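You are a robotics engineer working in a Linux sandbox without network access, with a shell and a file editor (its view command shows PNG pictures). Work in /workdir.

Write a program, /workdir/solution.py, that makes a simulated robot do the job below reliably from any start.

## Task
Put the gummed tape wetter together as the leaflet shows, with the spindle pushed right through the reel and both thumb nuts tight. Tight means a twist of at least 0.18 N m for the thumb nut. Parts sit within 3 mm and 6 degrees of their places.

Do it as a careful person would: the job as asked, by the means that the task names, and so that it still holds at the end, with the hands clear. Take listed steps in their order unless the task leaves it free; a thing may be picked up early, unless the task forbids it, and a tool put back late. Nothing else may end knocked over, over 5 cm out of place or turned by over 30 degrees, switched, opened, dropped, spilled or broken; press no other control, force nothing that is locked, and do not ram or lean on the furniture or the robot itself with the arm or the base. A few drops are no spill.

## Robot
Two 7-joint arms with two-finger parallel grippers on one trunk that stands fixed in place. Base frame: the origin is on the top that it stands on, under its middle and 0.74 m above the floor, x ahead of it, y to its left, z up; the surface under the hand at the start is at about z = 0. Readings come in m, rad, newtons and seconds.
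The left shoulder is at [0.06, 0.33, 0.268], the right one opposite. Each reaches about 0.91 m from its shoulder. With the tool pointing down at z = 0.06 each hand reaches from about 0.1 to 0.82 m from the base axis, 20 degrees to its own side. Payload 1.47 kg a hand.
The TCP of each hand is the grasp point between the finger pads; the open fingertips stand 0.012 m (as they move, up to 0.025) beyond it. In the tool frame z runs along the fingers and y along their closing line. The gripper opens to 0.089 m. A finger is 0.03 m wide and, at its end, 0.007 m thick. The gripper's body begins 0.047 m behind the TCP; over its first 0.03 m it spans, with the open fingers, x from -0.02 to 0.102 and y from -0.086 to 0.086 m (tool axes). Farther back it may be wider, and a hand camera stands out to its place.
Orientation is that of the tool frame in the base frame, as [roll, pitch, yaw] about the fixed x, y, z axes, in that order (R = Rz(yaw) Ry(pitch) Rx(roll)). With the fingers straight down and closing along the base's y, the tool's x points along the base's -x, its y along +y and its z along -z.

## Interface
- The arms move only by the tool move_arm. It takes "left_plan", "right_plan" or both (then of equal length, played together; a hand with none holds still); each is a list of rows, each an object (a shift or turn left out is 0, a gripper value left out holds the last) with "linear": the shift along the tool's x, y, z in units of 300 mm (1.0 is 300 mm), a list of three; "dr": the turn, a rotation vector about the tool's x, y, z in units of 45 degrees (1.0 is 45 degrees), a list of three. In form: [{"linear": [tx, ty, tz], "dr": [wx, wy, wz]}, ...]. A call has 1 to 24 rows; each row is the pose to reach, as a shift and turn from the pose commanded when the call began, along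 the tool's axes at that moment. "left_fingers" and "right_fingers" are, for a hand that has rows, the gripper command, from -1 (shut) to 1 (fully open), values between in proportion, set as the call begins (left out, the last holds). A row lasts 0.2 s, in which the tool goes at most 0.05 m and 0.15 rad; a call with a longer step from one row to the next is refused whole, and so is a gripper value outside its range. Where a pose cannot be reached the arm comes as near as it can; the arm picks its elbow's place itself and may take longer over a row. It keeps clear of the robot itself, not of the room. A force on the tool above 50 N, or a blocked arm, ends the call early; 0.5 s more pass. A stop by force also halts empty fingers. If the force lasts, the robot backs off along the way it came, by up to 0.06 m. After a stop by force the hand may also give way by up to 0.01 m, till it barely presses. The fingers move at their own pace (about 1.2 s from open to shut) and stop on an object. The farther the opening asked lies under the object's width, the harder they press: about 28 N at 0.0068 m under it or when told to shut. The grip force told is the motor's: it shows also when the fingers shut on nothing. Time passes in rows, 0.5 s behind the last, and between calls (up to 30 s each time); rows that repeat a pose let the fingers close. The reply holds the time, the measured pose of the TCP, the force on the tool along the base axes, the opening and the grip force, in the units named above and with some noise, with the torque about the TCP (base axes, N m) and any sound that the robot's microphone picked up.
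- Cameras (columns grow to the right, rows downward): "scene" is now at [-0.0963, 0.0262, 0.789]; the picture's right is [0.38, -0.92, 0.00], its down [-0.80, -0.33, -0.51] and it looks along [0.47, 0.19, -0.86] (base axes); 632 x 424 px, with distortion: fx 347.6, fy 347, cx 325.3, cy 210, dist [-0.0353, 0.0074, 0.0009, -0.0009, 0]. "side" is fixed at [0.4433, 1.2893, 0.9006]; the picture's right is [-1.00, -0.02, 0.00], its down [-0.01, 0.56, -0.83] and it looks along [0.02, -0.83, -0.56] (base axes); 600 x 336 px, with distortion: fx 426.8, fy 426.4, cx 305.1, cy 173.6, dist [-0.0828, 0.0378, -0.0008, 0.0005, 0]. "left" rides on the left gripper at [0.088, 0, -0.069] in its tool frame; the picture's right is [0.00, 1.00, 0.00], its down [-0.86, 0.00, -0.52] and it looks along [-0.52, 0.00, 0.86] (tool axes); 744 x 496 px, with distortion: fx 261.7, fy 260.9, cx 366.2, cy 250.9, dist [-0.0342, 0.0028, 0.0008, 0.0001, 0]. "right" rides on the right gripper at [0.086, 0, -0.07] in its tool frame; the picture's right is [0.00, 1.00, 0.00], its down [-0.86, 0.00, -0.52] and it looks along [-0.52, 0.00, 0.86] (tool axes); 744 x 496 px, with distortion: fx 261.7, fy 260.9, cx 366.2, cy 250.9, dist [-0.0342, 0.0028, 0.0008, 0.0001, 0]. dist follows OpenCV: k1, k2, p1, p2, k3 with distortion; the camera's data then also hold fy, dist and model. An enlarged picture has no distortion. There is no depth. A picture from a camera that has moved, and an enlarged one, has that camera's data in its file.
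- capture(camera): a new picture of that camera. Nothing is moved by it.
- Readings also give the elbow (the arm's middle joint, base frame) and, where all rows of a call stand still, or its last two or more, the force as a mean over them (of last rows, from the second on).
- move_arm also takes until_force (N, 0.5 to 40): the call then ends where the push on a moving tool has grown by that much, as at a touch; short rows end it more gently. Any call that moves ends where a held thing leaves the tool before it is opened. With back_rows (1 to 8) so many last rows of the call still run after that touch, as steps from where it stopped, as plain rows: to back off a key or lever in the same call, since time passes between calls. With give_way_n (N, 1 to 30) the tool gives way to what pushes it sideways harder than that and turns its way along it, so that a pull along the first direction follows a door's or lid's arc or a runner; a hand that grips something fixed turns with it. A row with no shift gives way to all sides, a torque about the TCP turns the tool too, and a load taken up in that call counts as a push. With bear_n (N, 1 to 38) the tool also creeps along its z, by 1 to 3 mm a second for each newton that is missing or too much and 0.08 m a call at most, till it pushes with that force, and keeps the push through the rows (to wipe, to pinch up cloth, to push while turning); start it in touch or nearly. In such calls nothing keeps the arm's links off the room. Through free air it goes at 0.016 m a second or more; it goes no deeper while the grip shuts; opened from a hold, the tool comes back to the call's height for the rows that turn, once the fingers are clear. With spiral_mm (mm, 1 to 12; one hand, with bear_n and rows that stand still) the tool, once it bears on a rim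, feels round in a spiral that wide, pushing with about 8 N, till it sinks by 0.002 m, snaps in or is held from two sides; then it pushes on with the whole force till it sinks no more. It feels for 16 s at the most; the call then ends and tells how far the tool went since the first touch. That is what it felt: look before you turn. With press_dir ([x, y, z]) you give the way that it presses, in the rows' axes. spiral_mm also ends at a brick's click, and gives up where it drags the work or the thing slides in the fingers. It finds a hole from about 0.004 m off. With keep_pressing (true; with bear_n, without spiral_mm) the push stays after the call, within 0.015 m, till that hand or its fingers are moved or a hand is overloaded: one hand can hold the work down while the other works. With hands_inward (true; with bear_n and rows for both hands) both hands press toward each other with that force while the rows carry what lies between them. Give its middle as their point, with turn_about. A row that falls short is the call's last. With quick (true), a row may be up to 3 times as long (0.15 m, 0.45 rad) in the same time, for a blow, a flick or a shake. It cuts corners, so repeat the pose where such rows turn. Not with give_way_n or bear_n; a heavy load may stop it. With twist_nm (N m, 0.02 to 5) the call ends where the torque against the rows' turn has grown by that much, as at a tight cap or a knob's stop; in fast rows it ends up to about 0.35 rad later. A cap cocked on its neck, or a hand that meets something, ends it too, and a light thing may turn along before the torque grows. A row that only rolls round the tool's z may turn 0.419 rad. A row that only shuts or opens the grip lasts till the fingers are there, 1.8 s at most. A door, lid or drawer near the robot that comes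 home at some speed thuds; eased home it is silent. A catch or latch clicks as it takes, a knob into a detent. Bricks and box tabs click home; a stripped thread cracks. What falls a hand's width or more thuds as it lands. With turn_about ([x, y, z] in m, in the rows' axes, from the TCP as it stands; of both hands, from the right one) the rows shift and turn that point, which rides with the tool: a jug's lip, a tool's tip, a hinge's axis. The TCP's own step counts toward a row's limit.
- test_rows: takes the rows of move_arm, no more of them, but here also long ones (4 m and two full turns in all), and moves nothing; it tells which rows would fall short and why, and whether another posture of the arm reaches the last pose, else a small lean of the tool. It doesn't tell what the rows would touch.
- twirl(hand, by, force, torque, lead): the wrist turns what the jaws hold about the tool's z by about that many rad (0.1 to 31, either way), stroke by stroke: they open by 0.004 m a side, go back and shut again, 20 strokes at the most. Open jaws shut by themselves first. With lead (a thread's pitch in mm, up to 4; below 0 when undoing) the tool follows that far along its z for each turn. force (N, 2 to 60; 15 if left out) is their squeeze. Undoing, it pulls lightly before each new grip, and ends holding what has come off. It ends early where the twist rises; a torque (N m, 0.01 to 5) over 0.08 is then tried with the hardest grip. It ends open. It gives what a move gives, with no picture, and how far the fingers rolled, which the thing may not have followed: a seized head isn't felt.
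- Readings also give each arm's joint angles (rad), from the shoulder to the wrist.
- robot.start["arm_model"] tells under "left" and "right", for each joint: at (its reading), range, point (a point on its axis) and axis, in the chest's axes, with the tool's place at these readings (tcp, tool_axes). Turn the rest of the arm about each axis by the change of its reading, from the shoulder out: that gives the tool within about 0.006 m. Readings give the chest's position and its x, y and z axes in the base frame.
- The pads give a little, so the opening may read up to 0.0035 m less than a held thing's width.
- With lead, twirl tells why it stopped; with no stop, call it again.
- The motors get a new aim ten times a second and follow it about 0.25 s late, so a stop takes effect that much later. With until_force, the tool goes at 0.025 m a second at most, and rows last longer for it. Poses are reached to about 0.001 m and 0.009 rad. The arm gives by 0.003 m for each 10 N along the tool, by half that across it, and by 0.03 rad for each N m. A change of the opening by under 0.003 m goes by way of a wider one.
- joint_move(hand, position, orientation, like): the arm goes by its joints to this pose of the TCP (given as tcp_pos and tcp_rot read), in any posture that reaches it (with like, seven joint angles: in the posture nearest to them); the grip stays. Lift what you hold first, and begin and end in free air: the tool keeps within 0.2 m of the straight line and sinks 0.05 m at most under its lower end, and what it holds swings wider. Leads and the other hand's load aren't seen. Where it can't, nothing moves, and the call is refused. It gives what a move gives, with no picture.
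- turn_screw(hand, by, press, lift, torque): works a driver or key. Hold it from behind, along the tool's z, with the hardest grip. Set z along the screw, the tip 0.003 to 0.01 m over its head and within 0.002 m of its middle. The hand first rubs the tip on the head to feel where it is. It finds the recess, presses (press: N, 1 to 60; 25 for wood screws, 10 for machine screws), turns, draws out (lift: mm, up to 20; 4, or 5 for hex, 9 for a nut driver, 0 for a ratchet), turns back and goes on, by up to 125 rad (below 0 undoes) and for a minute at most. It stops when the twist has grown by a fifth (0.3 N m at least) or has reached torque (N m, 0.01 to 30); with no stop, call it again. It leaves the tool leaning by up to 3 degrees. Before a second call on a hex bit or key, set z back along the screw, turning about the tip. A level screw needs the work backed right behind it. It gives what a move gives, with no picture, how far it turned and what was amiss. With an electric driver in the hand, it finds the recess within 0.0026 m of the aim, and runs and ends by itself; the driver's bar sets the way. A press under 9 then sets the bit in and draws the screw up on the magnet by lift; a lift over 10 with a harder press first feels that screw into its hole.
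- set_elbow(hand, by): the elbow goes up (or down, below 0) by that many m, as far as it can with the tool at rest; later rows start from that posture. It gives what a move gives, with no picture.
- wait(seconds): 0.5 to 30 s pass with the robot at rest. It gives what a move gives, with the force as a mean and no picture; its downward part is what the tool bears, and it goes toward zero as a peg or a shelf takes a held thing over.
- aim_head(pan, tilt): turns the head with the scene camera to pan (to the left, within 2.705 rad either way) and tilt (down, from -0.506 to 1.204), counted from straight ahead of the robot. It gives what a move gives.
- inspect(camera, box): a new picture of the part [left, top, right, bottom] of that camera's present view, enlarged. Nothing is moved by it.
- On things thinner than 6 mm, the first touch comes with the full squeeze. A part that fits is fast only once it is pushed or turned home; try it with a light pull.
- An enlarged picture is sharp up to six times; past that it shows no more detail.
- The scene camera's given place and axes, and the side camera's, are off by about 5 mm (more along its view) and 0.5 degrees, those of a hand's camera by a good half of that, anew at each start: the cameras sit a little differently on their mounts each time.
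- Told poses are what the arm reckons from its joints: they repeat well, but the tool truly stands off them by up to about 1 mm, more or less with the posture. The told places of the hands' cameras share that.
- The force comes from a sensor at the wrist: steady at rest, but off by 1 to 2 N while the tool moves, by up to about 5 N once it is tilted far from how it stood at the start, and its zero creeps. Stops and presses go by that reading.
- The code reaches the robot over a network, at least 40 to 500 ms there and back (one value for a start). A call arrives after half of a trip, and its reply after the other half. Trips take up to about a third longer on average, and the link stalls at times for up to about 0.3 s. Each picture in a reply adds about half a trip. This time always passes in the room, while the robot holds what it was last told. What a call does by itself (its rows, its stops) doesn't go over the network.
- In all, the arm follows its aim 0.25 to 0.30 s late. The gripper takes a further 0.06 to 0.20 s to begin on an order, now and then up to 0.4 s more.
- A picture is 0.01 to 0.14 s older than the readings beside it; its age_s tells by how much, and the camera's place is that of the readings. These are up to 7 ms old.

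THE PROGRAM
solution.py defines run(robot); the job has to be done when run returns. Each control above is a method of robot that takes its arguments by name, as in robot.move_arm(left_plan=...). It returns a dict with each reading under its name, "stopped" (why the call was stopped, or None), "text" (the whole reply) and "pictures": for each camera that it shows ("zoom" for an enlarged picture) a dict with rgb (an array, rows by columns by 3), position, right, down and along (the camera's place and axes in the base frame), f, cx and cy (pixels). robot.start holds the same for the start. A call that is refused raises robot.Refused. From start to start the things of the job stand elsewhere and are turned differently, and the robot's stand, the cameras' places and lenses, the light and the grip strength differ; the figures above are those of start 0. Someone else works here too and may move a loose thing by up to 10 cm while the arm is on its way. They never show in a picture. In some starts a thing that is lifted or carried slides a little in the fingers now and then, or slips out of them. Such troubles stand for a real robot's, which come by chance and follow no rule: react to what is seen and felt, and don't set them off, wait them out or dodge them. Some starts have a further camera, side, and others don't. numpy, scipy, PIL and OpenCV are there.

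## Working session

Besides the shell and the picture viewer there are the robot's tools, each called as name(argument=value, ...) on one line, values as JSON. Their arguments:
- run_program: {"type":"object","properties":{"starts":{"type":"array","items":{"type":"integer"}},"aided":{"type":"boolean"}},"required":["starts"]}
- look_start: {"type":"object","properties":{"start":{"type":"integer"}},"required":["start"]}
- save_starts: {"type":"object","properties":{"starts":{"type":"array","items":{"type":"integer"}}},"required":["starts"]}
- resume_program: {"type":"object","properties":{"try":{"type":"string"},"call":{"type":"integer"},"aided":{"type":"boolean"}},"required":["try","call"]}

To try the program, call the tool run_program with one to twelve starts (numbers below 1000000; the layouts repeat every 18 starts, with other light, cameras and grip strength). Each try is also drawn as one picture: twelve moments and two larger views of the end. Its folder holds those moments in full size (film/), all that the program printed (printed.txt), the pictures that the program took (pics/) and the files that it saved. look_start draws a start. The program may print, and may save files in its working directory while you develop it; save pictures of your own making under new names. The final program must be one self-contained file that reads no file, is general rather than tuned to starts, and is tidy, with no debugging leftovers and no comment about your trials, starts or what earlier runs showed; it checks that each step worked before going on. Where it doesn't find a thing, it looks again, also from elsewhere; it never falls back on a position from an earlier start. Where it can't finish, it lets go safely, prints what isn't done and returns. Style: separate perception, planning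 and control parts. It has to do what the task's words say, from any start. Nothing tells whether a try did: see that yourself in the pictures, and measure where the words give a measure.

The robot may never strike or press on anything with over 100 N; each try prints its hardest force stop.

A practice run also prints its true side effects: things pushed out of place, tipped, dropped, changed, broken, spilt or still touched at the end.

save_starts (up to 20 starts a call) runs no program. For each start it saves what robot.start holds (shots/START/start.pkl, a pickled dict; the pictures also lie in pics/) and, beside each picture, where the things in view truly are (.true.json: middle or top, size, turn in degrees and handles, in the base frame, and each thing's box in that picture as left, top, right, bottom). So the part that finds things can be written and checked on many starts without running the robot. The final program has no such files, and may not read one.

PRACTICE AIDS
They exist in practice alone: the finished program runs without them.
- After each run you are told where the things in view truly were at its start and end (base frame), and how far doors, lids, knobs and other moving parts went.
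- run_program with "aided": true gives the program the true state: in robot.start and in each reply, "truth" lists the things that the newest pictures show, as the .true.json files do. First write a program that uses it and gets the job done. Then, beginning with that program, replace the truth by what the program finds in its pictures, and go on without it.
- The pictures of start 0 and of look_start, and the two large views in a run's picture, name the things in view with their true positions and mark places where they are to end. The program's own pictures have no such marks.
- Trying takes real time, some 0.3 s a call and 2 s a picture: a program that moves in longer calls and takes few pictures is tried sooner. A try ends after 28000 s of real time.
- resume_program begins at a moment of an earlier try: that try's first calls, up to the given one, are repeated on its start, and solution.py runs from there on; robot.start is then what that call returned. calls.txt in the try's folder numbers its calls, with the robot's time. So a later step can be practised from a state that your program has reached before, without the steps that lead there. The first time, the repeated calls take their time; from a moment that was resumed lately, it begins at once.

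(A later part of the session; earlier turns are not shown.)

```bash
cd /workdir; cat src/0_head.py src/1_shapes.py
```

```text
"""Puts the gummed tape wetter together as its leaflet shows.

The file has five parts: geometry, the shapes of things, perception, planning and control.
Poses are 4 x 4 matrices in the base frame, lengths are in metres, except that shapes are
drawn in millimetres.
"""
from contextlib import suppress
from dataclasses import dataclass
from functools import cached_property, lru_cache, partial
from itertools import islice, product

import cv2
import numpy as np
from numpy.linalg import inv, norm
from scipy.spatial import cKDTree
from scipy.spatial.distance import cdist
from scipy.spatial.transform import Rotation

MM = 0.001
DEG = np.pi / 180
HANDS = ("left", "right")
X, Y, Z = np.eye(3)


class Setback(Exception):
    """Something did not work out; it may be tried again in another way."""


class Surprise(Setback):
    """The room is not as it was thought to be; it has to be looked at again, round a pose first."""

    def __init__(self, message, place):
        super().__init__(message)
        self.place = place


# =============================================================================================
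# Geometry
# =============================================================================================

def pose(position=(0, 0, 0), turn=(0, 0, 0)):
    """The pose at a position, turned by a rotation vector."""
    result = np.eye(4)
    result[:3, :3] = cv2.Rodrigues(np.asarray(turn, float))[0]
    result[:3, 3] = position
    return result


def turned(axis, angle):
    return pose(turn=np.asarray(axis) * angle)


def shifted(place, by):
    """A pose moved along the base axes."""
    return pose(by) @ place


def apply(place, points):
    return np.asarray(points) @ place[:3, :3].T + place[:3, 3]


def rotvec(place):
    return Rotation.from_matrix(place[:3, :3]).as_rotvec()


def yaw_of(place):
    return np.arctan2(-place[0, 1], place[1, 1])


def levelled(place):
    """A pose laid flat on the bench."""
    return pose((*place[:2, 3], 0), Z * yaw_of(place))


def unit(vectors):
    return vectors / (norm(vectors, axis=-1, keepdims=True) + 1e-12)


def angle_between(a, b):
    return np.arccos(np.clip(unit(a) @ unit(b), -1, 1))


def apart(a, b):
    return norm(a[:3, 3] - b[:3, 3])


def grid(*axes):
    """All combinations of the given values, one to a row."""
    return np.stack(np.meshgrid(*axes, indexing="ij"), -1).reshape(-1, len(axes)).astype(float)


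def by_chunks(function, rows, size=1500):
    """Applies a function to many rows, a few at a time, to keep the arrays on the way small."""
    return np.concatenate([function(chunk) for chunk in np.array_split(rows, len(rows) // size + 1)])


class Shape:
    """A rigid body: convex solids that hide and obstruct, and the edges that pictures show of it."""

    def __init__(self):
        self.normals, self.offsets, self.firsts = np.zeros((0, 3)), np.zeros(0), []
        self.corners = []
        self.edges = np.zeros((0, 2, 3))
        self.cones = []

    def solid(self, normals, offsets, corners):
        self.firsts.append(len(self.offsets))
        self.normals = np.vstack([self.normals, normals])
        self.offsets = np.r_[self.offsets, np.asarray(offsets) * MM]
        self.corners.append(np.asarray(corners) * MM)
        return self

    def line(self, points, closed=False):
        points = np.asarray(points, float) * MM
        edges = np.stack([points, np.roll(points, -1, 0)], 1)
        self.edges = np.vstack([self.edges, edges if closed else edges[:-1]])
        return self

    def ring(self, centre, radius, axis, sides=24):
        angles = np.arange(sides) * 2 * np.pi / sides
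        across = np.cross(axis, X)
        return self.line(centre + radius * (np.outer(np.cos(angles), X) + np.outer(np.sin(angles), across)), True)

    def box(self, xs, ys, zs, edges=True):
        low, high = np.sort([xs, ys, zs], 1).T
        if edges:
            plan = [(xs[0], ys[0]), (xs[1], ys[0]), (xs[1], ys[1]), (xs[0], ys[1])]
            for z in zs:
                self.line([(x, y, z) for x, y in plan], True)
            for x, y in plan:
                self.line([(x, y, z) for z in zs])
        return self.solid(np.vstack([np.eye(3), -np.eye(3)]), np.r_[high, -low], grid(xs, ys, zs))

    def revolve(self, profile, centre=(0, 0, 0), axis=Y, sides=24):
        """A turned body from (station along the axis, radius) pairs."""
        centre = np.asarray(centre, float)
        angles = np.arange(sides) * 2 * np.pi / sides
        radial = np.outer(np.cos(angles), X) + np.outer(np.sin(angles), np.cross(axis, X))
        for station, radius in profile:
            self.ring(centre + station * axis, radius, axis, sides)
        for (s0, r0), (s1, r1) in zip(profile, profile[1:]):
            if s1 > s0:
                ends = centre + s0 * axis, centre + s1 * axis
                rims = ends[0] + r0 * radial, ends[1] + r1 * radial
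                normals = unit(radial - axis * (r1 - r0) / (s1 - s0))
                offsets = np.r_[(normals * rims[0]).sum(1), -ends[0] @ axis, ends[1] @ axis]
                self.solid(np.vstack([normals, -axis, axis]), offsets, np.vstack(rims))
                self.cones.append((ends[0] * MM, r0 * MM, ends[1] * MM, r1 * MM))
        return self

    def outline(self, eye, step):
        """Points on the edges and on the limbs of turned surfaces, with their directions."""
        edges = [self.edges]
        for start, r0, end, r1 in self.cones:
            axis = unit(end - start)
            along = (eye - start) @ axis
            outward = eye - start - along * axis
            cosine = (r0 + (r1 - r0) * along / norm(end - start)) / (norm(outward) + 1e-9)
            if abs(cosine) < 1:
                for sine in np.sqrt(1 - cosine ** 2) * np.array([-1, 1]):
                    radial = cosine * unit(outward) + sine * np.cross(axis, unit(outward))
                    edges.append([[start + r0 * radial, end + r1 * radial]])
        edges = np.vstack(edges)
        spans = edges[:, 1] - edges[:, 0]
        ends = np.cumsum(norm(spans, axis=1))
        stations = np.arange(step / 2, ends[-1], step)
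        index = np.searchsorted(ends, stations)
        directions = unit(spans[index])
        return edges[index, 1] - directions * (ends[index] - stations)[:, None], directions

    def hides(self, points, eye, grow=0.0):
        """Which points lie behind or inside a solid, seen from the eye."""
        closing = (eye - points) @ self.normals.T + 1e-12
        crossing = (self.offsets + grow - points @ self.normals.T) / closing
        enter = np.maximum.reduceat(np.where(closing < 0, crossing, 0), self.firsts, 1)
        leave = np.minimum.reduceat(np.where(closing > 0, crossing, 1), self.firsts, 1)
        return (np.maximum(enter, 0) < np.minimum(leave, 1)).any(1)

    def distance(self, points):
        """A lower bound of each point's distance from the body, negative inside it."""
        return np.maximum.reduceat(points @ self.normals.T - self.offsets, self.firsts, 1).min(1)

    def hull_points(self):
        return np.vstack(self.corners)

    def resting(self, place):
        """A pose raised or lowered till the body stands on the bench."""
        return shifted(place, -Z * apply(place, self.hull_points())[:, 2].min())


# =============================================================================================
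# The shapes of things (millimetres)
# =============================================================================================
# The frame's origin lies under its middle, with x from the reel toward the tear bar. The parts
# have their origins in their middles, and whatever is round has its axis along y.

REEL_X, BORE_Z, CHEEK_Y = -110.2, 75.0, 14.0
SLOTS = ((-12.0, 55.6), (40.0, 37.7), (92.0, 55.6))
FLOOR_Z, WALL_Z = 12.0, 85.6
BED_X, BED_Z, STUD_Y, STUD_Z = 147.0, 49.5, 31.0, 65.0
SHOULDER_Y, AXLE_R = 4.0, 3.8


def frame_shape():
    shape = Shape().box((-174.6, 174.6), (-49.6, 49.6), (0.5, FLOOR_Z))
    shape.box((BED_X - 9.8, BED_X + 9.8), (-18, 18), (FLOOR_Z, 47.4))
    profile = [(-32, FLOOR_Z), (-32, WALL_Z - 3.5), (-28.5, WALL_Z)]
    for x, z in SLOTS:
        profile += [(x - 8.1, WALL_Z), (x - 4.55, WALL_Z - 3.5), (x - 4.55, z),
                    (x + 4.55, z), (x + 4.55, WALL_Z - 3.5), (x + 8.1, WALL_Z)]
    profile += [(104.3, WALL_Z), (107.8, WALL_Z - 3.5), (107.8, FLOOR_Z)]
    cheek = [(-26, FLOOR_Z), (-26, 92), (-24.8, 94.8), (-22, 96), (22, 96), (24.8, 94.8), (26, 92), (26, FLOOR_Z)]
    for side in (-1, 1):
        for y in (10 * side, CHEEK_Y * side):
            shape.line([(REEL_X + x, y, z) for x, z in cheek], True)
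            shape.ring((REEL_X, y, BORE_Z), 9.8, Y)
        shape.box((REEL_X - 26, REEL_X + 26), (10 * side, CHEEK_Y * side), (0, 96), False)
        shape.box((REEL_X + 31.2 * side, REEL_X + 42.8 * side), (-9.7, 9.7), (FLOOR_Z, 19.4))
        wall = 23.4 * side, 28.2 * side
        for y in wall:
            shape.line([(x, y, z) for x, z in profile], True)
        start = -32
        for x, z in SLOTS:
            shape.box((start, x - 4.55), wall, (0, WALL_Z), False).box((x - 6, x + 6), wall, (0, z), False)
            start = x + 4.55
        shape.box((start, 107.8), wall, (0, WALL_Z), False)
        shape.box((BED_X - 11.7, BED_X + 11.7), (18.2 * side, 43.8 * side), (FLOOR_Z, BED_Z))
        shape.revolve([(BED_Z, 3), (STUD_Z - 1, 3), (STUD_Z, 2)], (BED_X, STUD_Y * side, 0), Z, 12)
    return shape


def roller_shape(radius):
    half = [(16.3, radius), (17, radius - 0.7), (17, 6), (20.5, 6), (22.4, AXLE_R), (34, AXLE_R)]
    return Shape().revolve([(-y, r) for y, r in half[::-1]] + half)


def reel_shape():
    return Shape().revolve([(-8, 60), (8, 60)], sides=64).ring((0, -8, 0), 11.2, Y).ring((0, 8, 0), 11.2, Y)


def spindle_shape():
    return Shape().revolve([(-46, 10.3), (-44, 12.3), (2.8, 12.3), (SHOULDER_Y, 9.3), (35.6, 9.3), (46, 5)])


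def trough_shape():
    shape = Shape().box((-27, 27), (-21.5, 21.5), (-11, -9), False)
    for x, y, z in ((27.9, 22.5, 10.3), (25.4, 20, 10.3), (27.9, 22.5, -10)):
        shape.line([(sx * (x - a), sy * (y - 3 + a), z) for sx, sy, cuts in
                    ((1, 1, (0, 3)), (-1, 1, (3, 0)), (-1, -1, (0, 3)), (1, -1, (3, 0))) for a in cuts], True)
    for side in (-1, 1):
        shape.box((25.4 * side, 27.9 * side), (-20, 20), (-10, 10.3), False)
        shape.box((-25.4, 25.4), (20 * side, 22.5 * side), (-10, 10.3), False)
    return shape


def bar_shape():
    shape = Shape().box((-12, 12), (-45, 45), (-4.5, 4.5))
    for y, z in product((-STUD_Y, STUD_Y), (-4.5, 4.5)):
        shape.ring((0, y, z), 3.8, Z)
    return shape


def nut_shape():
    shape = Shape().revolve([(-7.5, 7), (-2.6, 7), (-2.6, 12.6), (7.5, 12.6)], axis=Z)
    shape.edges, shape.cones = shape.edges[:0], []
    for z, radius in ((7.5, 12.85), (7.5, 3.35), (-2.6, 12.85), (-7.5, 7.1), (-7.5, 3.35)):
        shape.ring((0, 0, z), radius, Z)
    return shape


def leaflet_shape():
    foot, top = (-95, 1), (50, 265)
    corners = [(x, *foot) for x in (-210, 210)] + [(x, *top) for x in (210, -210)]
    front = unit(np.array([0, foot[1] - top[1], top[0] - foot[0]]))
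    shape = Shape().line(corners, True)
    return shape.solid([X, -X, Y, Z, -Z, front], [210, 210, 96.5, 265, 0, front @ corners[0]], corners)


def holder_shape():
    return Shape().box((-95, 95), (-55, 55), (0.5, 8)).box((-60, 10), (10, 18), (8, 40)).box((-60, 10), (-18, -10), (8, 40))


def rack_shape():
    shape = Shape().box((-112, 112), (-35, 35), (0.5, 6))
    return shape.box((-110, 110), (23.5, 30), (6, 36)).box((-110, 110), (-30, -23.5), (6, 36))


def finger_reach(opening):
    """How far the fingertips stand beyond the TCP; the linkage pushes them out as they shut."""
    return 0.012 + 0.055 * (np.sqrt(1 - ((opening / 2 - 0.009) / 0.055) ** 2) - 0.764)


@lru_cache(None)
def hand_shape(opening_mm):
    """The gripper in the tool frame, without its camera."""
    tip = finger_reach(opening_mm * MM) / MM
    shape = Shape().box((-26, 33), (-53, 53), (-80, -46)).box((-38, 38), (-53, 53), (-185, -80))
    shape.box((-58, -30), (-16, 16), (-121, -81))
    for side in (-1, 1):
        def across(near, far):
            return side * (opening_mm / 2 + near), side * (opening_mm / 2 + far)
        shape.box((-15.5, 15.5), across(0, 7.5), (tip - 11, tip))
        shape.box((-16, 16), across(0, 14), (tip - 41, tip - 11))
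        shape.box((-15, 15), across(3, 22), (tip - 53, tip - 41))
        shape.box((-15, 15), across(3, 37), (tip - 63, tip - 53))
        shape.box((-14, 14), across(3, 53 - opening_mm / 9), (tip - 90, tip - 63))
    return shape


CAMERA_BODY = Shape().box((75, 112), (-17, 17), (-100, -62)).box((38, 80), (-7, 7), (-128, -92))
POST = Shape().revolve([(0, 52), (40, 52)], axis=Z).box((-100, 73), (-32, 32), (40, 112))
POLE = np.linspace((0, 0, 0.1, 0.022), (-0.17, 0, 0.75, 0.022), 24)    # as balls: x, y, z, radius
DOWN = np.diag([-1.0, 1.0, -1.0, 1.0])


@dataclass(frozen=True)
class Grip:
    """A way to take a part from above (millimetres and degrees)."""
    width: float                 # between the fingers
    depths: tuple                # how far the fingertips may go past the part's origin, the best first
    turn: float = 90             # of the closing line from the part's y
    along: float = 0             # where along the part's y
    across: float = 0            # where along the part's x

    def tool(self, pitch, depth, height):
        """The tool's pose in the part's frame. A leaning finger grips by its lower corner, clear of the bench."""
        aside = pitch / 4.5 if abs(pitch) > 12 and not self.along else 0
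        depth = min(depth, (height / MM - 2 - (15.5 - abs(aside)) * np.sin(abs(pitch) * DEG)) / np.cos(pitch * DEG))
        return pose((self.across * MM, self.along * MM, 0), Z * self.turn * DEG) @ DOWN @ turned(Y, pitch * DEG) \
            @ pose((aside * MM, 0, depth * MM - finger_reach(self.width * MM)))


@dataclass(frozen=True)
class Fall:
    """A way to lie after a fall: tipped by so many degrees about the closing line of the grip that rights the part."""
    angle: float
    grip: Grip

    def tipped(self, less=0):
        return turned(turned(Z, self.grip.turn * DEG)[:3, 1], (self.angle - less) * DEG)


@dataclass(frozen=True, eq=False)
class Kind:
    """A kind of thing and, for a part, the ways to hold it."""
    name: str
    shape: Shape
    rest: float = 0.0            # height of its origin as it lies on the bench
    grips: tuple = ()            # the first is for fitting it, the others for getting it out of a tight spot
    flips: tuple = (0, 180)      # turns about the upright that leave it the same
    rolls: tuple = (0,)          # turns about its axis that are worth trying
    falls: tuple = ()

    @property
    def axis(self):
        """The axis about which the part is round, or zero."""
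        return Y * (len(self.rolls) > 1) + Z * (len(self.flips) > 2)

    def alike(self):
        """The turns that leave the part the same."""
        return np.array([turned(Z, flip * DEG) @ turned(Y, roll * DEG) for flip in self.flips for roll in self.rolls])


def roller_kind(name, radius, depths):
    grips = (Grip(2 * radius, depths), Grip(68, (4,), 0), Grip(2 * AXLE_R, (4,), 90, 39), Grip(2 * AXLE_R, (4,), 90, -39))
    return Kind(name, roller_shape(radius), radius * MM, grips, rolls=LEANS)


LEANS = (0, -6, 6, -12, 12, -20, 20, -30, 30)
FRAME = Kind("frame", frame_shape())
LEAFLET = Kind("leaflet", leaflet_shape())
HOLDER = Kind("reel holder", holder_shape())
RACK = Kind("roller rack", rack_shape())
BUNDLE = Kind("bundle", Shape().box((-119, 119), (-36, 36), (0.5, 32)))
REEL = Kind("reel", reel_shape(), 0.060, (Grip(16, (-33, -38), 0),), rolls=LEANS,
            falls=(Fall(90, Grip(51, (-5.5,), across=34.5)),))    # the corner of one finger goes into the bore
FLAT_REEL = Kind("reel", REEL.shape)
SPINDLE = Kind("spindle", spindle_shape(), 0.0125, (Grip(24.6, (8, 4), 90, -25), Grip(18.6, (5,), 90, 21)), (0,), LEANS)
TROUGH = Kind("trough", trough_shape(), 0.011, (Grip(55.5, (2, -2)), Grip(45, (2, -2), 0)),
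              falls=(Fall(90, Grip(55.5, (0,))), Fall(90, Grip(45, (0,), 0)), Fall(180, Grip(45, (2,), 0))))
WETTING = roller_kind("wetting roller", 20, (5, 4))
PRESSURE = roller_kind("pressure roller", 12, (7, 4))
GUIDE = roller_kind("guide roller", 9, (6, 4))
BAR = Kind("tear bar", bar_shape(), 0.0045, (Grip(24, (2.5, -0.5)), Grip(24, (2.5,), 90, 33), Grip(24, (2.5,), 90, -33)))
NUT = Kind("thumb nut", nut_shape(), 0.0075, (Grip(25.5, (4, 2), 0),), tuple(range(0, 360, 30)),
           falls=(Fall(90, Grip(25.5, (3,), 0, across=2)), Fall(180, Grip(25.5, (3,), 0))))


@dataclass(frozen=True, eq=False)
class Step:
    """A step of the leaflet: a part, where it sits in the frame, and how it gets there."""
    kind: Kind
    at: tuple
    travel: float                # how far it goes in after the first touch is possible
    way_out: tuple = (0, 0, 1)
    push: float = 6.0            # N, at which it counts as stopped

    def seat(self, frame):
        return frame @ pose(np.array(self.at) * MM)


STEPS = (
    Step(REEL, (REEL_X, 0, FLOOR_Z + 60), 84),
    Step(SPINDLE, (REEL_X, -CHEEK_Y - SHOULDER_Y, BORE_Z), 42, (0, -1, 0), 12),
    Step(TROUGH, (SLOTS[1][0], 0, FLOOR_Z + 11), 74),
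    Step(WETTING, (SLOTS[1][0], 0, SLOTS[1][1] + AXLE_R), 50),
    Step(PRESSURE, (SLOTS[1][0], 0, SLOTS[1][1] + AXLE_R + 32), 18),
    Step(GUIDE, (SLOTS[0][0], 0, SLOTS[0][1] + AXLE_R), 32),
    Step(GUIDE, (SLOTS[2][0], 0, SLOTS[2][1] + AXLE_R), 32),
    Step(BAR, (BED_X, 0, BED_Z + 4.5), 15.5),
    Step(NUT, (BED_X, -STUD_Y, BED_Z + 16.5), 6.5),
    Step(NUT, (BED_X, STUD_Y, BED_Z + 16.5), 6.5),
)


LEAFLET_TOP, REEL_TOP = 0.27, 0.13    # m: the tallest thing on the bench, and the next
STOCK = {FRAME: 1, LEAFLET: 1, HOLDER: 1, RACK: 1, BUNDLE: 1, REEL: 1,
         TROUGH: 1, SPINDLE: 1, BAR: 1, WETTING: 1, PRESSURE: 1, GUIDE: 2, NUT: 2}


@dataclass(eq=False)
class Thing:
    kind: Kind
    place: np.ndarray
    step: Step = None            # the step that has put it into the frame
    fall: Fall = None            # how it lies, if not the right way up

    @property
    def body(self):
        return self.kind.shape, self.place

    def corners(self):
        return apply(self.place, self.kind.shape.hull_points())
```

```bash
cd /workdir; cat src/2_fit.py src/3_find.py
```

```text
# =============================================================================================
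# Perception: pictures, and fitting the edges of a shape to them
# =============================================================================================

def camera_pose(data):
    result = pose(data["position"])
    result[:3, :3] = np.column_stack([data["right"], data["down"], data["along"]])
    return result


def behind_balls(eye, points, balls):
    """Which points are hidden from the eye by one of the balls (x, y, z, radius)."""
    toward = balls[:, :3] - eye
    along = unit(points - eye) @ toward.T
    return ((along > 0) & ((toward ** 2).sum(1) - along ** 2 < balls[:, 3] ** 2)
            & (along < norm(points - eye, axis=1)[:, None] + balls[:, 3])).any(1)


def behind_bodies(eye, points, bodies, grow=0.8 * MM):
    """Which points are hidden from the eye by one of the bodies (shape, pose)."""
    hidden = np.zeros(len(points), bool)
    for shape, place in bodies:
        corners = shape.hull_points()
        ball = np.r_[apply(place, corners.mean(0)), norm(corners - corners.mean(0), axis=1).max() + 2 * grow]
        near = np.flatnonzero((norm(ball[:3] - eye) < 1.2 * ball[3]) | behind_balls(eye, points, ball[None]))
        if len(near):
            hides = partial(shape.hides, eye=apply(inv(place), eye), grow=grow)
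            hidden[near] |= by_chunks(hides, apply(inv(place), points[near]))
    return hidden


class Picture:
    """A picture with its camera, and the robot as it stood: the camera's own hand, and balls round the rest."""

    def __init__(self, data, camera, balls, tool=None, opening=0.0):
        self.camera, self.balls, self.tool = camera, balls, tool
        self.rgb = np.asarray(data["rgb"])
        self.size = np.array(self.rgb.shape[1::-1])
        self.focal = np.array([data["f"], data.get("fy", data["f"])])
        self.centre = np.array([data["cx"], data["cy"]])
        self.dist = np.asarray(data.get("dist", np.zeros(5)), float)
        self.told = camera_pose(data)
        self.place = self.told
        self.blockers = [(POST, np.eye(4))] + ([] if tool is None else [(hand_shape(round(opening / MM)), tool)])
        self.levels = []

    @property
    def eye(self):
        return self.place[:3, 3]

    def project(self, points):
        """Pixels and depths of points; whatever lies far out of view gets the pixel (-1, -1)."""
        local = (points - self.eye) @ self.place[:3, :3]
        depth = local[..., 2]
        x, y = local[..., 0] / np.maximum(depth, 1e-6), local[..., 1] / np.maximum(depth, 1e-6)
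        k1, k2, p1, p2, k3 = self.dist
        r2 = np.minimum(x * x + y * y, 4.0)
        gain = 1 + r2 * (k1 + r2 * (k2 + r2 * k3))
        bent = np.stack([x * gain + 2 * p1 * x * y + p2 * (r2 + 2 * x * x),
                         y * gain + 2 * p2 * x * y + p1 * (r2 + 2 * y * y)], -1)
        return np.where((r2 < 4.0)[..., None], bent * self.focal + self.centre, -1.0), depth

    def inside(self, pixels, border=0):
        return ((pixels >= border) & (pixels <= self.size - 1 - border)).all(-1)

    def rays(self, pixels):
        matrix = np.array([[self.focal[0], 0, self.centre[0]], [0, self.focal[1], self.centre[1]], [0, 0, 1]])
        flat = cv2.undistortPoints(np.asarray(pixels, float).reshape(-1, 1, 2), matrix, self.dist)[:, 0]
        return np.c_[flat, np.ones(len(flat))] @ self.place[:3, :3].T

    def on_plane(self, pixels, height):
        rays = self.rays(pixels)
        return self.eye + rays * ((height - self.eye[2]) / np.minimum(rays[:, 2], -1e-3))[:, None]

    def sharpness(self, points):
        """How much the picture tells about points on the bench: most from near by and from above."""
        toward = self.eye - points
        return (0.3 * np.maximum(toward[..., 2], 0)) ** 2 / (toward ** 2).sum(-1) ** 2

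    def blocked(self, points, others=(), grow=0.8 * MM):
        return by_chunks(partial(behind_balls, self.eye, balls=self.balls), points) \
            | behind_bodies(self.eye, points, [*self.blockers, *others], grow)

    def level(self, index):
        """The picture halved so many times, with the dark tones stretched, and the slope of its grain."""
        while len(self.levels) <= index:
            if self.levels:
                image = cv2.pyrDown(self.levels[-1][0])
            else:
                tones = (2000 * np.sqrt(np.arange(256) + 5)).astype(np.uint16)
                image = cv2.GaussianBlur(tones[self.rgb], (0, 0), 0.7)
            grain = np.median(norm(image[::4, 2::4].astype(float) - image[::4, :-2:4], axis=2)) / 2
            self.levels.append((image, max(grain, 25.0)))
        return self.levels[index]


@dataclass
class Fit:
    place: np.ndarray
    support: float      # the share of the edges in view that the pictures bear out
    length: float       # how much edge was in view
    mount: np.ndarray   # the correction of the camera's mount, where that was fitted too


def visible_edges(shape, place, picture, others, step):
    """Points on the edges that the picture should show, in the shape's frame, and their directions."""
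    eye = apply(inv(place), picture.eye)
    points, directions = shape.outline(eye, step)
    keep = picture.inside(picture.project(apply(place, points))[0], 4)
    keep &= norm(np.cross(directions, unit(points - eye)), axis=1) > 0.3
    points, directions = points[keep], directions[keep]
    if len(points):
        keep = ~shape.hides(points, eye, -0.25 * MM) & ~picture.blocked(apply(place, points), others)
        points, directions = points[keep], directions[keep]
    return points, directions


def seek_edges(picture, points, directions, span):
    """Looks across each edge point, within the span, for the picture's edge.

    Returns the direction in which a shift of the point shows, how far along it the edge lies, and
    how distinct it is (0 to 1).
    """
    pixels, depth = picture.project(points)
    along = unit(picture.project(points + 1e-4 * directions)[0] - pixels)
    across = np.c_[along[:, 1], -along[:, 0]]
    reach = span * picture.focal[0] / np.median(depth)
    level = int(max(0, np.ceil(np.log2(reach / 9))))
    image, grain = picture.level(level)
    reach = max(reach / 2 ** level, 2.0)
    steps = np.arange(-np.ceil(reach) - 2, np.ceil(reach) + 3)
    profile = np.zeros((len(points), len(steps), 3))
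    for aside in (-2.25, -0.75, 0.75, 2.25):
        spots = (pixels / 2 ** level + aside * along)[:, None] + steps[:, None] * across[:, None]
        profile += cv2.remap(image, spots.astype(np.float32), None, cv2.INTER_LINEAR, borderMode=cv2.BORDER_REPLICATE)
    slope = norm(profile[:, 2:] - profile[:, :-2], axis=2) / 8
    before, here, after = slope[:, :-2], slope[:, 1:-1], slope[:, 2:]
    merit = ((here >= before) & (here > after)) * np.sqrt(here) * np.exp(-(steps[2:-2] / reach) ** 2)
    best = np.arange(len(points)), merit.argmax(1)
    nudge = 0.5 * (before[best] - after[best]) / (before[best] - 2 * here[best] + after[best] - 1e-9)
    offset = (steps[2:-2][best[1]] + np.clip(nudge, -0.5, 0.5)) * 2 ** level * depth / picture.focal[0]
    distinct = np.clip((here[best] / grain - 1.3) / 3, 0, 1) * (merit[best] > 0)
    flat = (pixels - picture.centre) / picture.focal
    return np.c_[across, -(across * flat).sum(1)] @ picture.place[:3, :3].T, offset, distinct


def fit_edges(shape, guess, pictures, slack, spans, others=(), axes=None, mount_slack=(0,) * 6):
    """Moves a shape from the guess till its edges lie on those of the pictures.

    slack: how far the guess may be off, as three shifts and three turns along the given axes (the
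    shape's own if left out). spans: how far to look for edges, round by round. With mount_slack the
    mount of the camera that took the pictures is fitted as well.
    """
    axes = (guess if axes is None else axes)[:3, :3]
    scale = np.r_[slack, mount_slack]
    step = np.clip(norm(np.ptp(shape.hull_points(), axis=0)) / 90, 0.7 * MM, 3 * MM)
    cameras = [picture.place for picture in pictures]
    state, place, support, count = np.zeros(12), guess, 0.0, 0
    for span in spans:
        views = [(p, *visible_edges(shape, place, p, others, step)) for p in pictures]
        views = [view for view in views if len(view[1])]
        count = sum(len(view[1]) for view in views)
        if count < 12:
            support = 0.0
            break
        for _ in range(2):
            rows, offsets, weights, fine = [], [], [], []
            for picture, points, directions in views:
                points = apply(place, points)
                normal, offset, distinct = seek_edges(picture, points, directions @ place[:3, :3].T, span)
                lens = picture.place[:3, :3]
                rows.append(np.c_[normal @ axes, np.cross(points - place[:3, 3], normal) @ axes,
                                  -normal @ lens, -np.cross(points - picture.eye, normal) @ lens] * scale)
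                offsets.append(offset)
                weights.append(distinct)
                fine.append(np.maximum(0.9 * norm(points - picture.eye, axis=1) / picture.focal[0], 0.45 * MM))
            rows, offsets, weights, fine = map(np.concatenate, (rows, offsets, weights, fine))
            width = np.maximum(span / 3, fine / 2)
            change = np.zeros(12)
            for _ in range(4):
                pull = weights / (width ** 2 + (offsets - rows @ change) ** 2) / 6
                change = np.linalg.solve(rows.T * pull @ rows + np.eye(12), rows.T * pull @ offsets - state)
            support = np.mean(weights * np.exp(-0.5 * ((offsets - rows @ change) / fine) ** 2))
            state += change
            shift, turn, *mount = (state * scale).reshape(4, 3)
            place = pose(guess[:3, 3] + axes @ shift, axes @ turn) @ pose(-guess[:3, 3]) @ guess
            for picture, camera in zip(pictures, cameras):
                picture.place = camera @ pose(*mount)
    for picture, camera in zip(pictures, cameras):
        picture.place = camera
    return Fit(place, support, count * step, pose(*(state * scale)[6:].reshape(2, 3)))


WIDE_SPANS = (0.012, 0.008, 0.005, 0.003, 0.0015, 0.001)
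FINE_SPANS = (0.004, 0.002, 0.001)


def clearly_better(fit, other):
    return other if other.support > fit.support + 0.07 else fit


def fit_lying(thing, pictures, others, spans):
    """Fits a thing that lies at about the height and the lean noted for it, unless the pictures insist on others."""
    kind, upright = thing.kind, abs(thing.place[2, :3]) > 0.75

    def fit_within(rise, lean, spans):
        slack = np.r_[np.where(upright, rise, 0.008), np.where(upright, 0.1, lean) * (1 - kind.axis)]
        return fit_edges(kind.shape, thing.place, pictures, slack, spans, others)

    fit = fit_within(0.0007, {REEL: 0.03, SPINDLE: 0.05}.get(kind, 0.01 if kind.grips else 0.003), spans)
    return clearly_better(fit, fit_within(0.006, 0.15, WIDE_SPANS)) if kind.grips and fit.support < 0.8 else fit


def fit_held(thing, tool, pictures):
    """Fits a part between the fingers, where it can only have slid or turned in the plane of the pads."""
    shape, tip = thing.kind.shape, 0.0 if thing.kind is REEL else 1.0
    fit = fit_edges(shape, thing.place, pictures, (0.0012, 0.0003, 0.0006, 0.005, 0.015 * tip, 0.005), FINE_SPANS[1:], axes=tool)
    for slide, spans in ((0.003, FINE_SPANS), (0.008, WIDE_SPANS)):
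        if fit.support < 0.85:
            slack = (slide, 0.0003, slide, 0.005, 30 * slide * tip, 0.005)
            fit = clearly_better(fit, fit_edges(shape, thing.place, pictures, slack, spans, axes=tool))
    return fit


# =============================================================================================
# Perception: finding the bench and the things on it by their colours
# =============================================================================================
# Colours are judged against the blue bench top nearby, which takes out the cast and the exposure
# of the camera and the colour of the light.

BENCH, GREY, DARK, LIGHT, RED, WOOD, YELLOW, PAPER = range(8)


def ramp(values, zero, one):
    return np.clip((values - zero) / (one - zero), 0, 1)


def blur(image, sigma):
    return cv2.GaussianBlur(image, (0, 0), sigma)


def sample(image, pixels):
    spots = np.resize(pixels.astype(np.float32), (len(pixels) // 1000 + 1, 1000, 2))
    return cv2.remap(image, spots, None, cv2.INTER_LINEAR).reshape(-1, *image.shape[2:])[:len(pixels)]


class Colours:
    """How much each pixel of a picture belongs to each class of colour, and where the view is open."""

    def __init__(self, picture):
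        self.picture = picture
        width, height = picture.size // 3
        pixels = (grid(range(height), range(width))[:, ::-1] + 0.5) * picture.size / (width, height) - 0.5
        self.sights = picture.on_plane(pixels, 0)
        self.open = ~picture.blocked(self.sights, grow=3 * MM).reshape(height, width)
        warmth, greenness, brightness = self.against_bench().transpose(2, 0, 1)
        plain = ramp(warmth, 0.58, 0.44)
        grey = plain * ramp(warmth, 0.07, 0.15) * ramp(abs(greenness), 0.13, 0.08)
        dark = np.maximum(grey * ramp(brightness, 0.05, -0.25), plain * ramp(brightness, -0.35, -0.7))
        light = np.maximum(grey * ramp(brightness, -0.1, 0.3), plain * ramp(brightness, 0.25, 0.5))
        shares = {
            BENCH: ramp(warmth, 0.15, 0.08) * ramp(abs(greenness), 0.1, 0.05) * (1 - dark) * (1 - light),
            GREY: np.max([grey, dark, light], 0), DARK: dark, LIGHT: light,
            RED: ramp(greenness, -0.08, -0.18) * ramp(warmth, 0.35, 0.55),
            WOOD: ramp(warmth, 0.38, 0.52) * ramp(greenness, -0.1, -0.04) * ramp(greenness, 0.17, 0.11),
            YELLOW: ramp(greenness, 0.1, 0.17) * ramp(warmth, 0.45, 0.7),
            PAPER: ramp(warmth, 0.15, 0.25) * ramp(warmth, 0.75, 0.6) * ramp(brightness, -0.1, 0.3)}
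        self.classes = {colour: (255 * share).astype(np.uint8) for colour, share in shares.items()}

    def against_bench(self):
        """Warmth, greenness and brightness as logarithms, less those of the bench, the coolest thing in view."""
        red, green, blue = np.log(blur(self.picture.rgb.astype(np.float32), 0.9) + 8).transpose(2, 0, 1)
        tones = np.dstack([red - blue, green - (red + blue) / 2, (red + green + blue) / 3])
        coarse = cv2.resize(tones, self.open.shape[::-1], interpolation=cv2.INTER_AREA)
        usable = self.open & (coarse[..., 2] > 3.3) & (coarse[..., 2] < 5.45)
        bench = coarse[..., 0] < np.percentile(coarse[..., 0][usable] if usable.any() else 0, 3) + 0.07
        for sigma in (9, 9, 9, 9, 9, 9, 4):
            bench = cv2.morphologyEx((bench & usable).astype(np.float32), cv2.MORPH_OPEN, np.ones((3, 3))) + 1e-9
            sums = np.dstack([coarse * bench[..., None], bench])
            sums = blur(sums, sigma) + 0.02 * blur(sums, 16) + 1e-3 * sums.mean((0, 1))
            nearby = sums[..., :3] / sums[..., 3:]
            bench = (abs(coarse - nearby) < (0.075, 0.05, 0.6)).all(2)
        return tones - cv2.resize(nearby, tuple(self.picture.size))

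    def at(self, points, colour, open_view):
        """The colour's share at some points, and how much the picture has to say there."""
        pixels, _ = self.picture.project(points)
        weight = sample(open_view.astype(np.float32), (pixels - 1) / 3) * self.picture.inside(pixels, 2)
        return sample(self.classes[colour], pixels) / 255, weight


def find_bench(views):
    """The bench top: its pose, with y toward its back, and its half length and half depth."""
    axis = np.arange(-1.3, 1.3, 0.01)
    cells = grid(axis, axis, [0])
    shares, weights = np.array([view.at(cells, BENCH, view.open) for view in views]).swapaxes(0, 1)
    blue = (shares * weights).max(0) > 0.7
    blue = cv2.morphologyEx(blue.reshape(len(axis), -1).astype(np.uint8), cv2.MORPH_OPEN, np.ones((5, 5)))
    _, patches, stats, _ = cv2.connectedComponentsWithStats(cv2.dilate(blue, np.ones((9, 9))))
    points = cells[(blue * (patches == 1 + stats[1:, cv2.CC_STAT_AREA].argmax())).ravel() > 0]

    def bounds(turn):
        return np.percentile(apply(turned(Z, -turn), points)[:, :2], (0.1, 99.9), axis=0)

    turn = min(np.arange(-180, 0) * DEG, key=lambda turn: np.ptp(bounds(turn), axis=0) @ (1, 1.2))
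    low, high = bounds(turn)
    return turned(Z, turn) @ pose((*(low + high) / 2, 0)), (high - low) / 2


# What each kind shows from above, as patches: colour, height over its origin, x and y extent (mm).
LOOKS = {
    FRAME: ((RED, 8, (-174, 174), (-49, 49)),),
    LEAFLET: ((PAPER, 5, (-208, 208), (-93, -60)), (PAPER, 5, (-208, 208), (-93, 60))),
    HOLDER: ((WOOD, 6, (-95, 95), (-55, 55)),),
    RACK: ((WOOD, 5, (-112, 112), (-35, 35)),),
    BUNDLE: ((WOOD, 16, (-119, 119), (-36, 36)),),
    REEL: ((WOOD, 10, (-57, 57), (-8, 8)), (WOOD, 42, (-40, 40), (-8, 8))),
    FLAT_REEL: ((WOOD, 8, (-52, 52), (-52, 52)),),
    TROUGH: ((YELLOW, 4, (-27, 27), (-22, 22)),),
    SPINDLE: ((DARK, 0, (-12, 12), (-45, 2)), (GREY, 0, (-11, 11), (-45, 44)), (LIGHT, 0, (-8, 8), (4, 42))),
    BAR: ((LIGHT, 3, (-11, 11), (-44, 44)), (GREY, 3, (-11, 11), (-44, 44))),
    WETTING: ((LIGHT, 0, (-19, 19), (-16, 16)), (GREY, 0, (-16, 16), (-22, 22))),
    PRESSURE: ((DARK, 0, (-11, 11), (-16, 16)), (GREY, 0, (-5, 5), (-33, 33))),
    GUIDE: ((YELLOW, 0, (-8, 8), (-16, 16)),),
    NUT: ((DARK, 3, (-10, 10), (-10, 10)), (GREY, 3, (-10, 10), (-10, 10))),
}


class Chart:
    """A part of the bench seen from above: at any height, how much of a colour the pictures agree on."""
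    CELL = 3 * MM

    def __init__(self, views, points):
        self.views, self.open = views, [view.open for view in views]
        axes = [np.arange(low, high, self.CELL) for low, high in zip(points.min(0)[:2] - 0.08, points.max(0)[:2] + 0.08)]
        self.cells, self.size = grid(*axes, [0]), [len(axis) for axis in axes]
        self.outside = cKDTree(points[:, :2]).query(self.cells[:, :2], distance_upper_bound=0.08)[0]
        self.wanted = np.flatnonzero(self.outside < 1)

    def cover(self, thing):
        """Leaves out the pixels that a thing accounts for; where parts may lie on it, only those of its colour."""
        for index, view in enumerate(self.views):
            covered = behind_bodies(view.picture.eye, view.sights, [thing.body], 2.5 * MM).reshape(view.open.shape)
            if thing.kind in (FRAME, HOLDER, RACK):
                covered &= cv2.resize(view.classes[LOOKS[thing.kind][0][0]], covered.shape[::-1]) > 100
            self.open[index] = self.open[index] & ~covered

    def layer(self, colour, height):
        points = self.cells[self.wanted] + height * Z
        total, weights = 0, 0.01
        for view, mask in zip(self.views, self.open):
            share, weight = view.at(points, colour, mask)
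            weight = weight * view.picture.sharpness(points)
            total, weights = total + share * weight, weights + weight
        layer = np.zeros(len(self.cells), np.float32)
        layer[self.wanted] = total / weights
        return layer.reshape(self.size)

    def stencil(self, xs, ys, turn):
        """Weights that take the mean over a patch less the mean over a band round it."""
        band = min(5 + 0.05 * max(np.ptp(xs), np.ptp(ys)), 10)
        half = int((np.hypot(np.abs(xs).max(), np.abs(ys).max()) + 3 * band) * MM / self.CELL)
        axis = np.arange(-half, half + 1) * self.CELL / MM
        x, y, _ = apply(turned(Z, -turn), grid(axis, axis, [0])).T
        outside = np.max([xs[0] - x, x - xs[1], ys[0] - y, y - ys[1]], 0)
        inner, outer = ramp(outside, 1.5, -1.5), ramp(abs(outside - 1.3 * band), 0.8 * band, 0.4 * band)
        return (inner / inner.sum() - outer / outer.sum()).reshape(len(axis), -1).astype(np.float32)

    def matches(self, kind, height, count):
        """The best places for a thing of this kind with its origin at this height, each with its merit."""
        turns = np.arange(0, 360 if kind in (LEAFLET, SPINDLE) else 10 if kind is NUT else 180, 10 if kind.grips else 4) * DEG
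        patches = [(self.layer(colour, height + z * MM), xs, ys) for colour, z, xs, ys in LOOKS[kind]]
        best, best_turn, found = np.zeros(len(self.cells)), np.zeros(len(self.cells)), []
        for turn in turns:
            merit = np.mean([cv2.filter2D(layer, -1, self.stencil(xs, ys, turn), borderType=cv2.BORDER_CONSTANT).ravel()
                             for layer, xs, ys in patches], 0) * (self.outside < 0.055)
            if kind is LEAFLET:    # it stands to be read, so it faces the robot
                merit *= unit(self.cells) @ turned(Z, turn)[:3, 1] > 0.2
            best, best_turn = np.maximum(merit, best), np.where(merit > best, turn, best_turn)
        for _ in range(count):
            cell = best.argmax()
            found.append((best[cell], pose(self.cells[cell] + height * Z, Z * best_turn[cell])))
            best[norm(self.cells - self.cells[cell], axis=1) < (0.025 if kind.grips else 0.07)] = -1
        return found


def best_pictures(pictures, thing, others):
    """The few pictures that show a thing best, of those that show a good part of it."""
    points = thing.corners()
    points = points[::len(points) // 30 + 1] + 0.002 * Z
    seen = {picture: np.mean(picture.inside(picture.project(points)[0], 4) & ~picture.blocked(points, others))
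            for picture in pictures}
    return sorted((picture for picture in pictures if seen[picture] > 0.3),
                  key=lambda picture: -seen[picture] ** 2 * picture.sharpness(thing.place[:3, 3]))[:4]


def search(chart, kind, known):
    """A further thing of this kind, if the colours and the edges in the pictures bear one out."""
    heights = {REEL: (0.068,), GUIDE: (0.031, kind.rest)}.get(kind, (kind.rest,))
    guesses = [match for height in heights for match in chart.matches(kind, height, 3)]
    least = max(0.25, max(merit for merit, _ in guesses) - 0.15)
    guesses = [(merit, place) for merit, place in guesses if merit > least]
    if kind is REEL:
        guesses += [(0.7, holder.place @ pose((x, 0, 0.068))) for holder in known if holder.kind is HOLDER for x in (-0.025, 0.025)]
    turns = {FRAME: (0, 180), HOLDER: (0, 180), SPINDLE: (0, 180), WETTING: (0, 45, 90, 135)}.get(kind, (0,))
    spans = WIDE_SPANS if kind.grips else (0.02, *WIDE_SPANS)
    pictures, others = [view.picture for view in chart.views], [thing.body for thing in known]
    best, best_score = None, 0.8 if kind is LEAFLET else 1.02
    for (merit, place), turn in product(guesses, turns):
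        guess = Thing(kind, place @ turned(Z, turn * DEG))
        fit = fit_lying(guess, best_pictures(pictures, guess, others), others, spans)
        if merit + fit.support > best_score and (fit.support > 0.45 or not kind.grips):
            best, best_score = Thing(kind, fit.place if kind.grips else levelled(fit.place)), merit + fit.support
    return best


def suspects(chart, kind):
    """Poses at any height at which the colours alone suggest a part of this kind, each with its merit."""
    found = [match for height in np.arange(0.008, 0.12, 0.012) for match in chart.matches(kind, height, 2)]
    return found + (chart.matches(FLAT_REEL, 0.008, 2) if kind is REEL else [])


def ways_to_lie(kind, near):
    """Things of a kind round a pose: level or askew, the right way up or fallen over."""
    for fall in (None, *kind.falls):
        lie = fall.tipped() if fall else np.eye(4)
        round_from_above = abs(lie[2, :3] @ kind.axis) > 0.9
        tilts = [axis * sign * 30 * DEG for axis in (X, Y) if not axis @ kind.axis for sign in (-1, 1)]
        for turn in (0,) if round_from_above else np.arange(0, 360 if fall or kind is SPINDLE else 180, 45):
            place = near @ turned(Z, turn * DEG)
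            yield Thing(kind, kind.shape.resting(place @ lie), fall=fall)
            if near[2, 3] > 0.015:
                yield from (Thing(kind, place @ lie @ pose(turn=tilt), fall=fall) for tilt in (0 * X, *tilts))


def identify(kind, near, pictures, others):
    """The part that close pictures show at about a pose, however it lies, or None."""
    slack = np.r_[0.008, 0.008, 0.008, 0.25 * (1 - kind.axis)]

    def refined(thing, spans):
        fit = fit_edges(kind.shape, thing.place, pictures, slack, spans, others)
        thing.place = fit.place
        sunk = max(0, -thing.corners()[:, 2].min() - 1.5 * MM)
        return fit.support * min(1, fit.length / 0.08) - 50 * sunk - 0.06 * bool(thing.fall), thing

    rough = sorted((refined(thing, WIDE_SPANS[:4]) for thing in ways_to_lie(kind, near)), key=lambda found: -found[0])
    score, best = max((refined(thing, WIDE_SPANS[2:]) for _, thing in rough[:8]), key=lambda found: found[0])
    print("   identify", kind.name, round(score, 2), best.place[:3, 3], best.place[2, :3], best.fall)  # DEV
    return best if score > 0.52 else None
```

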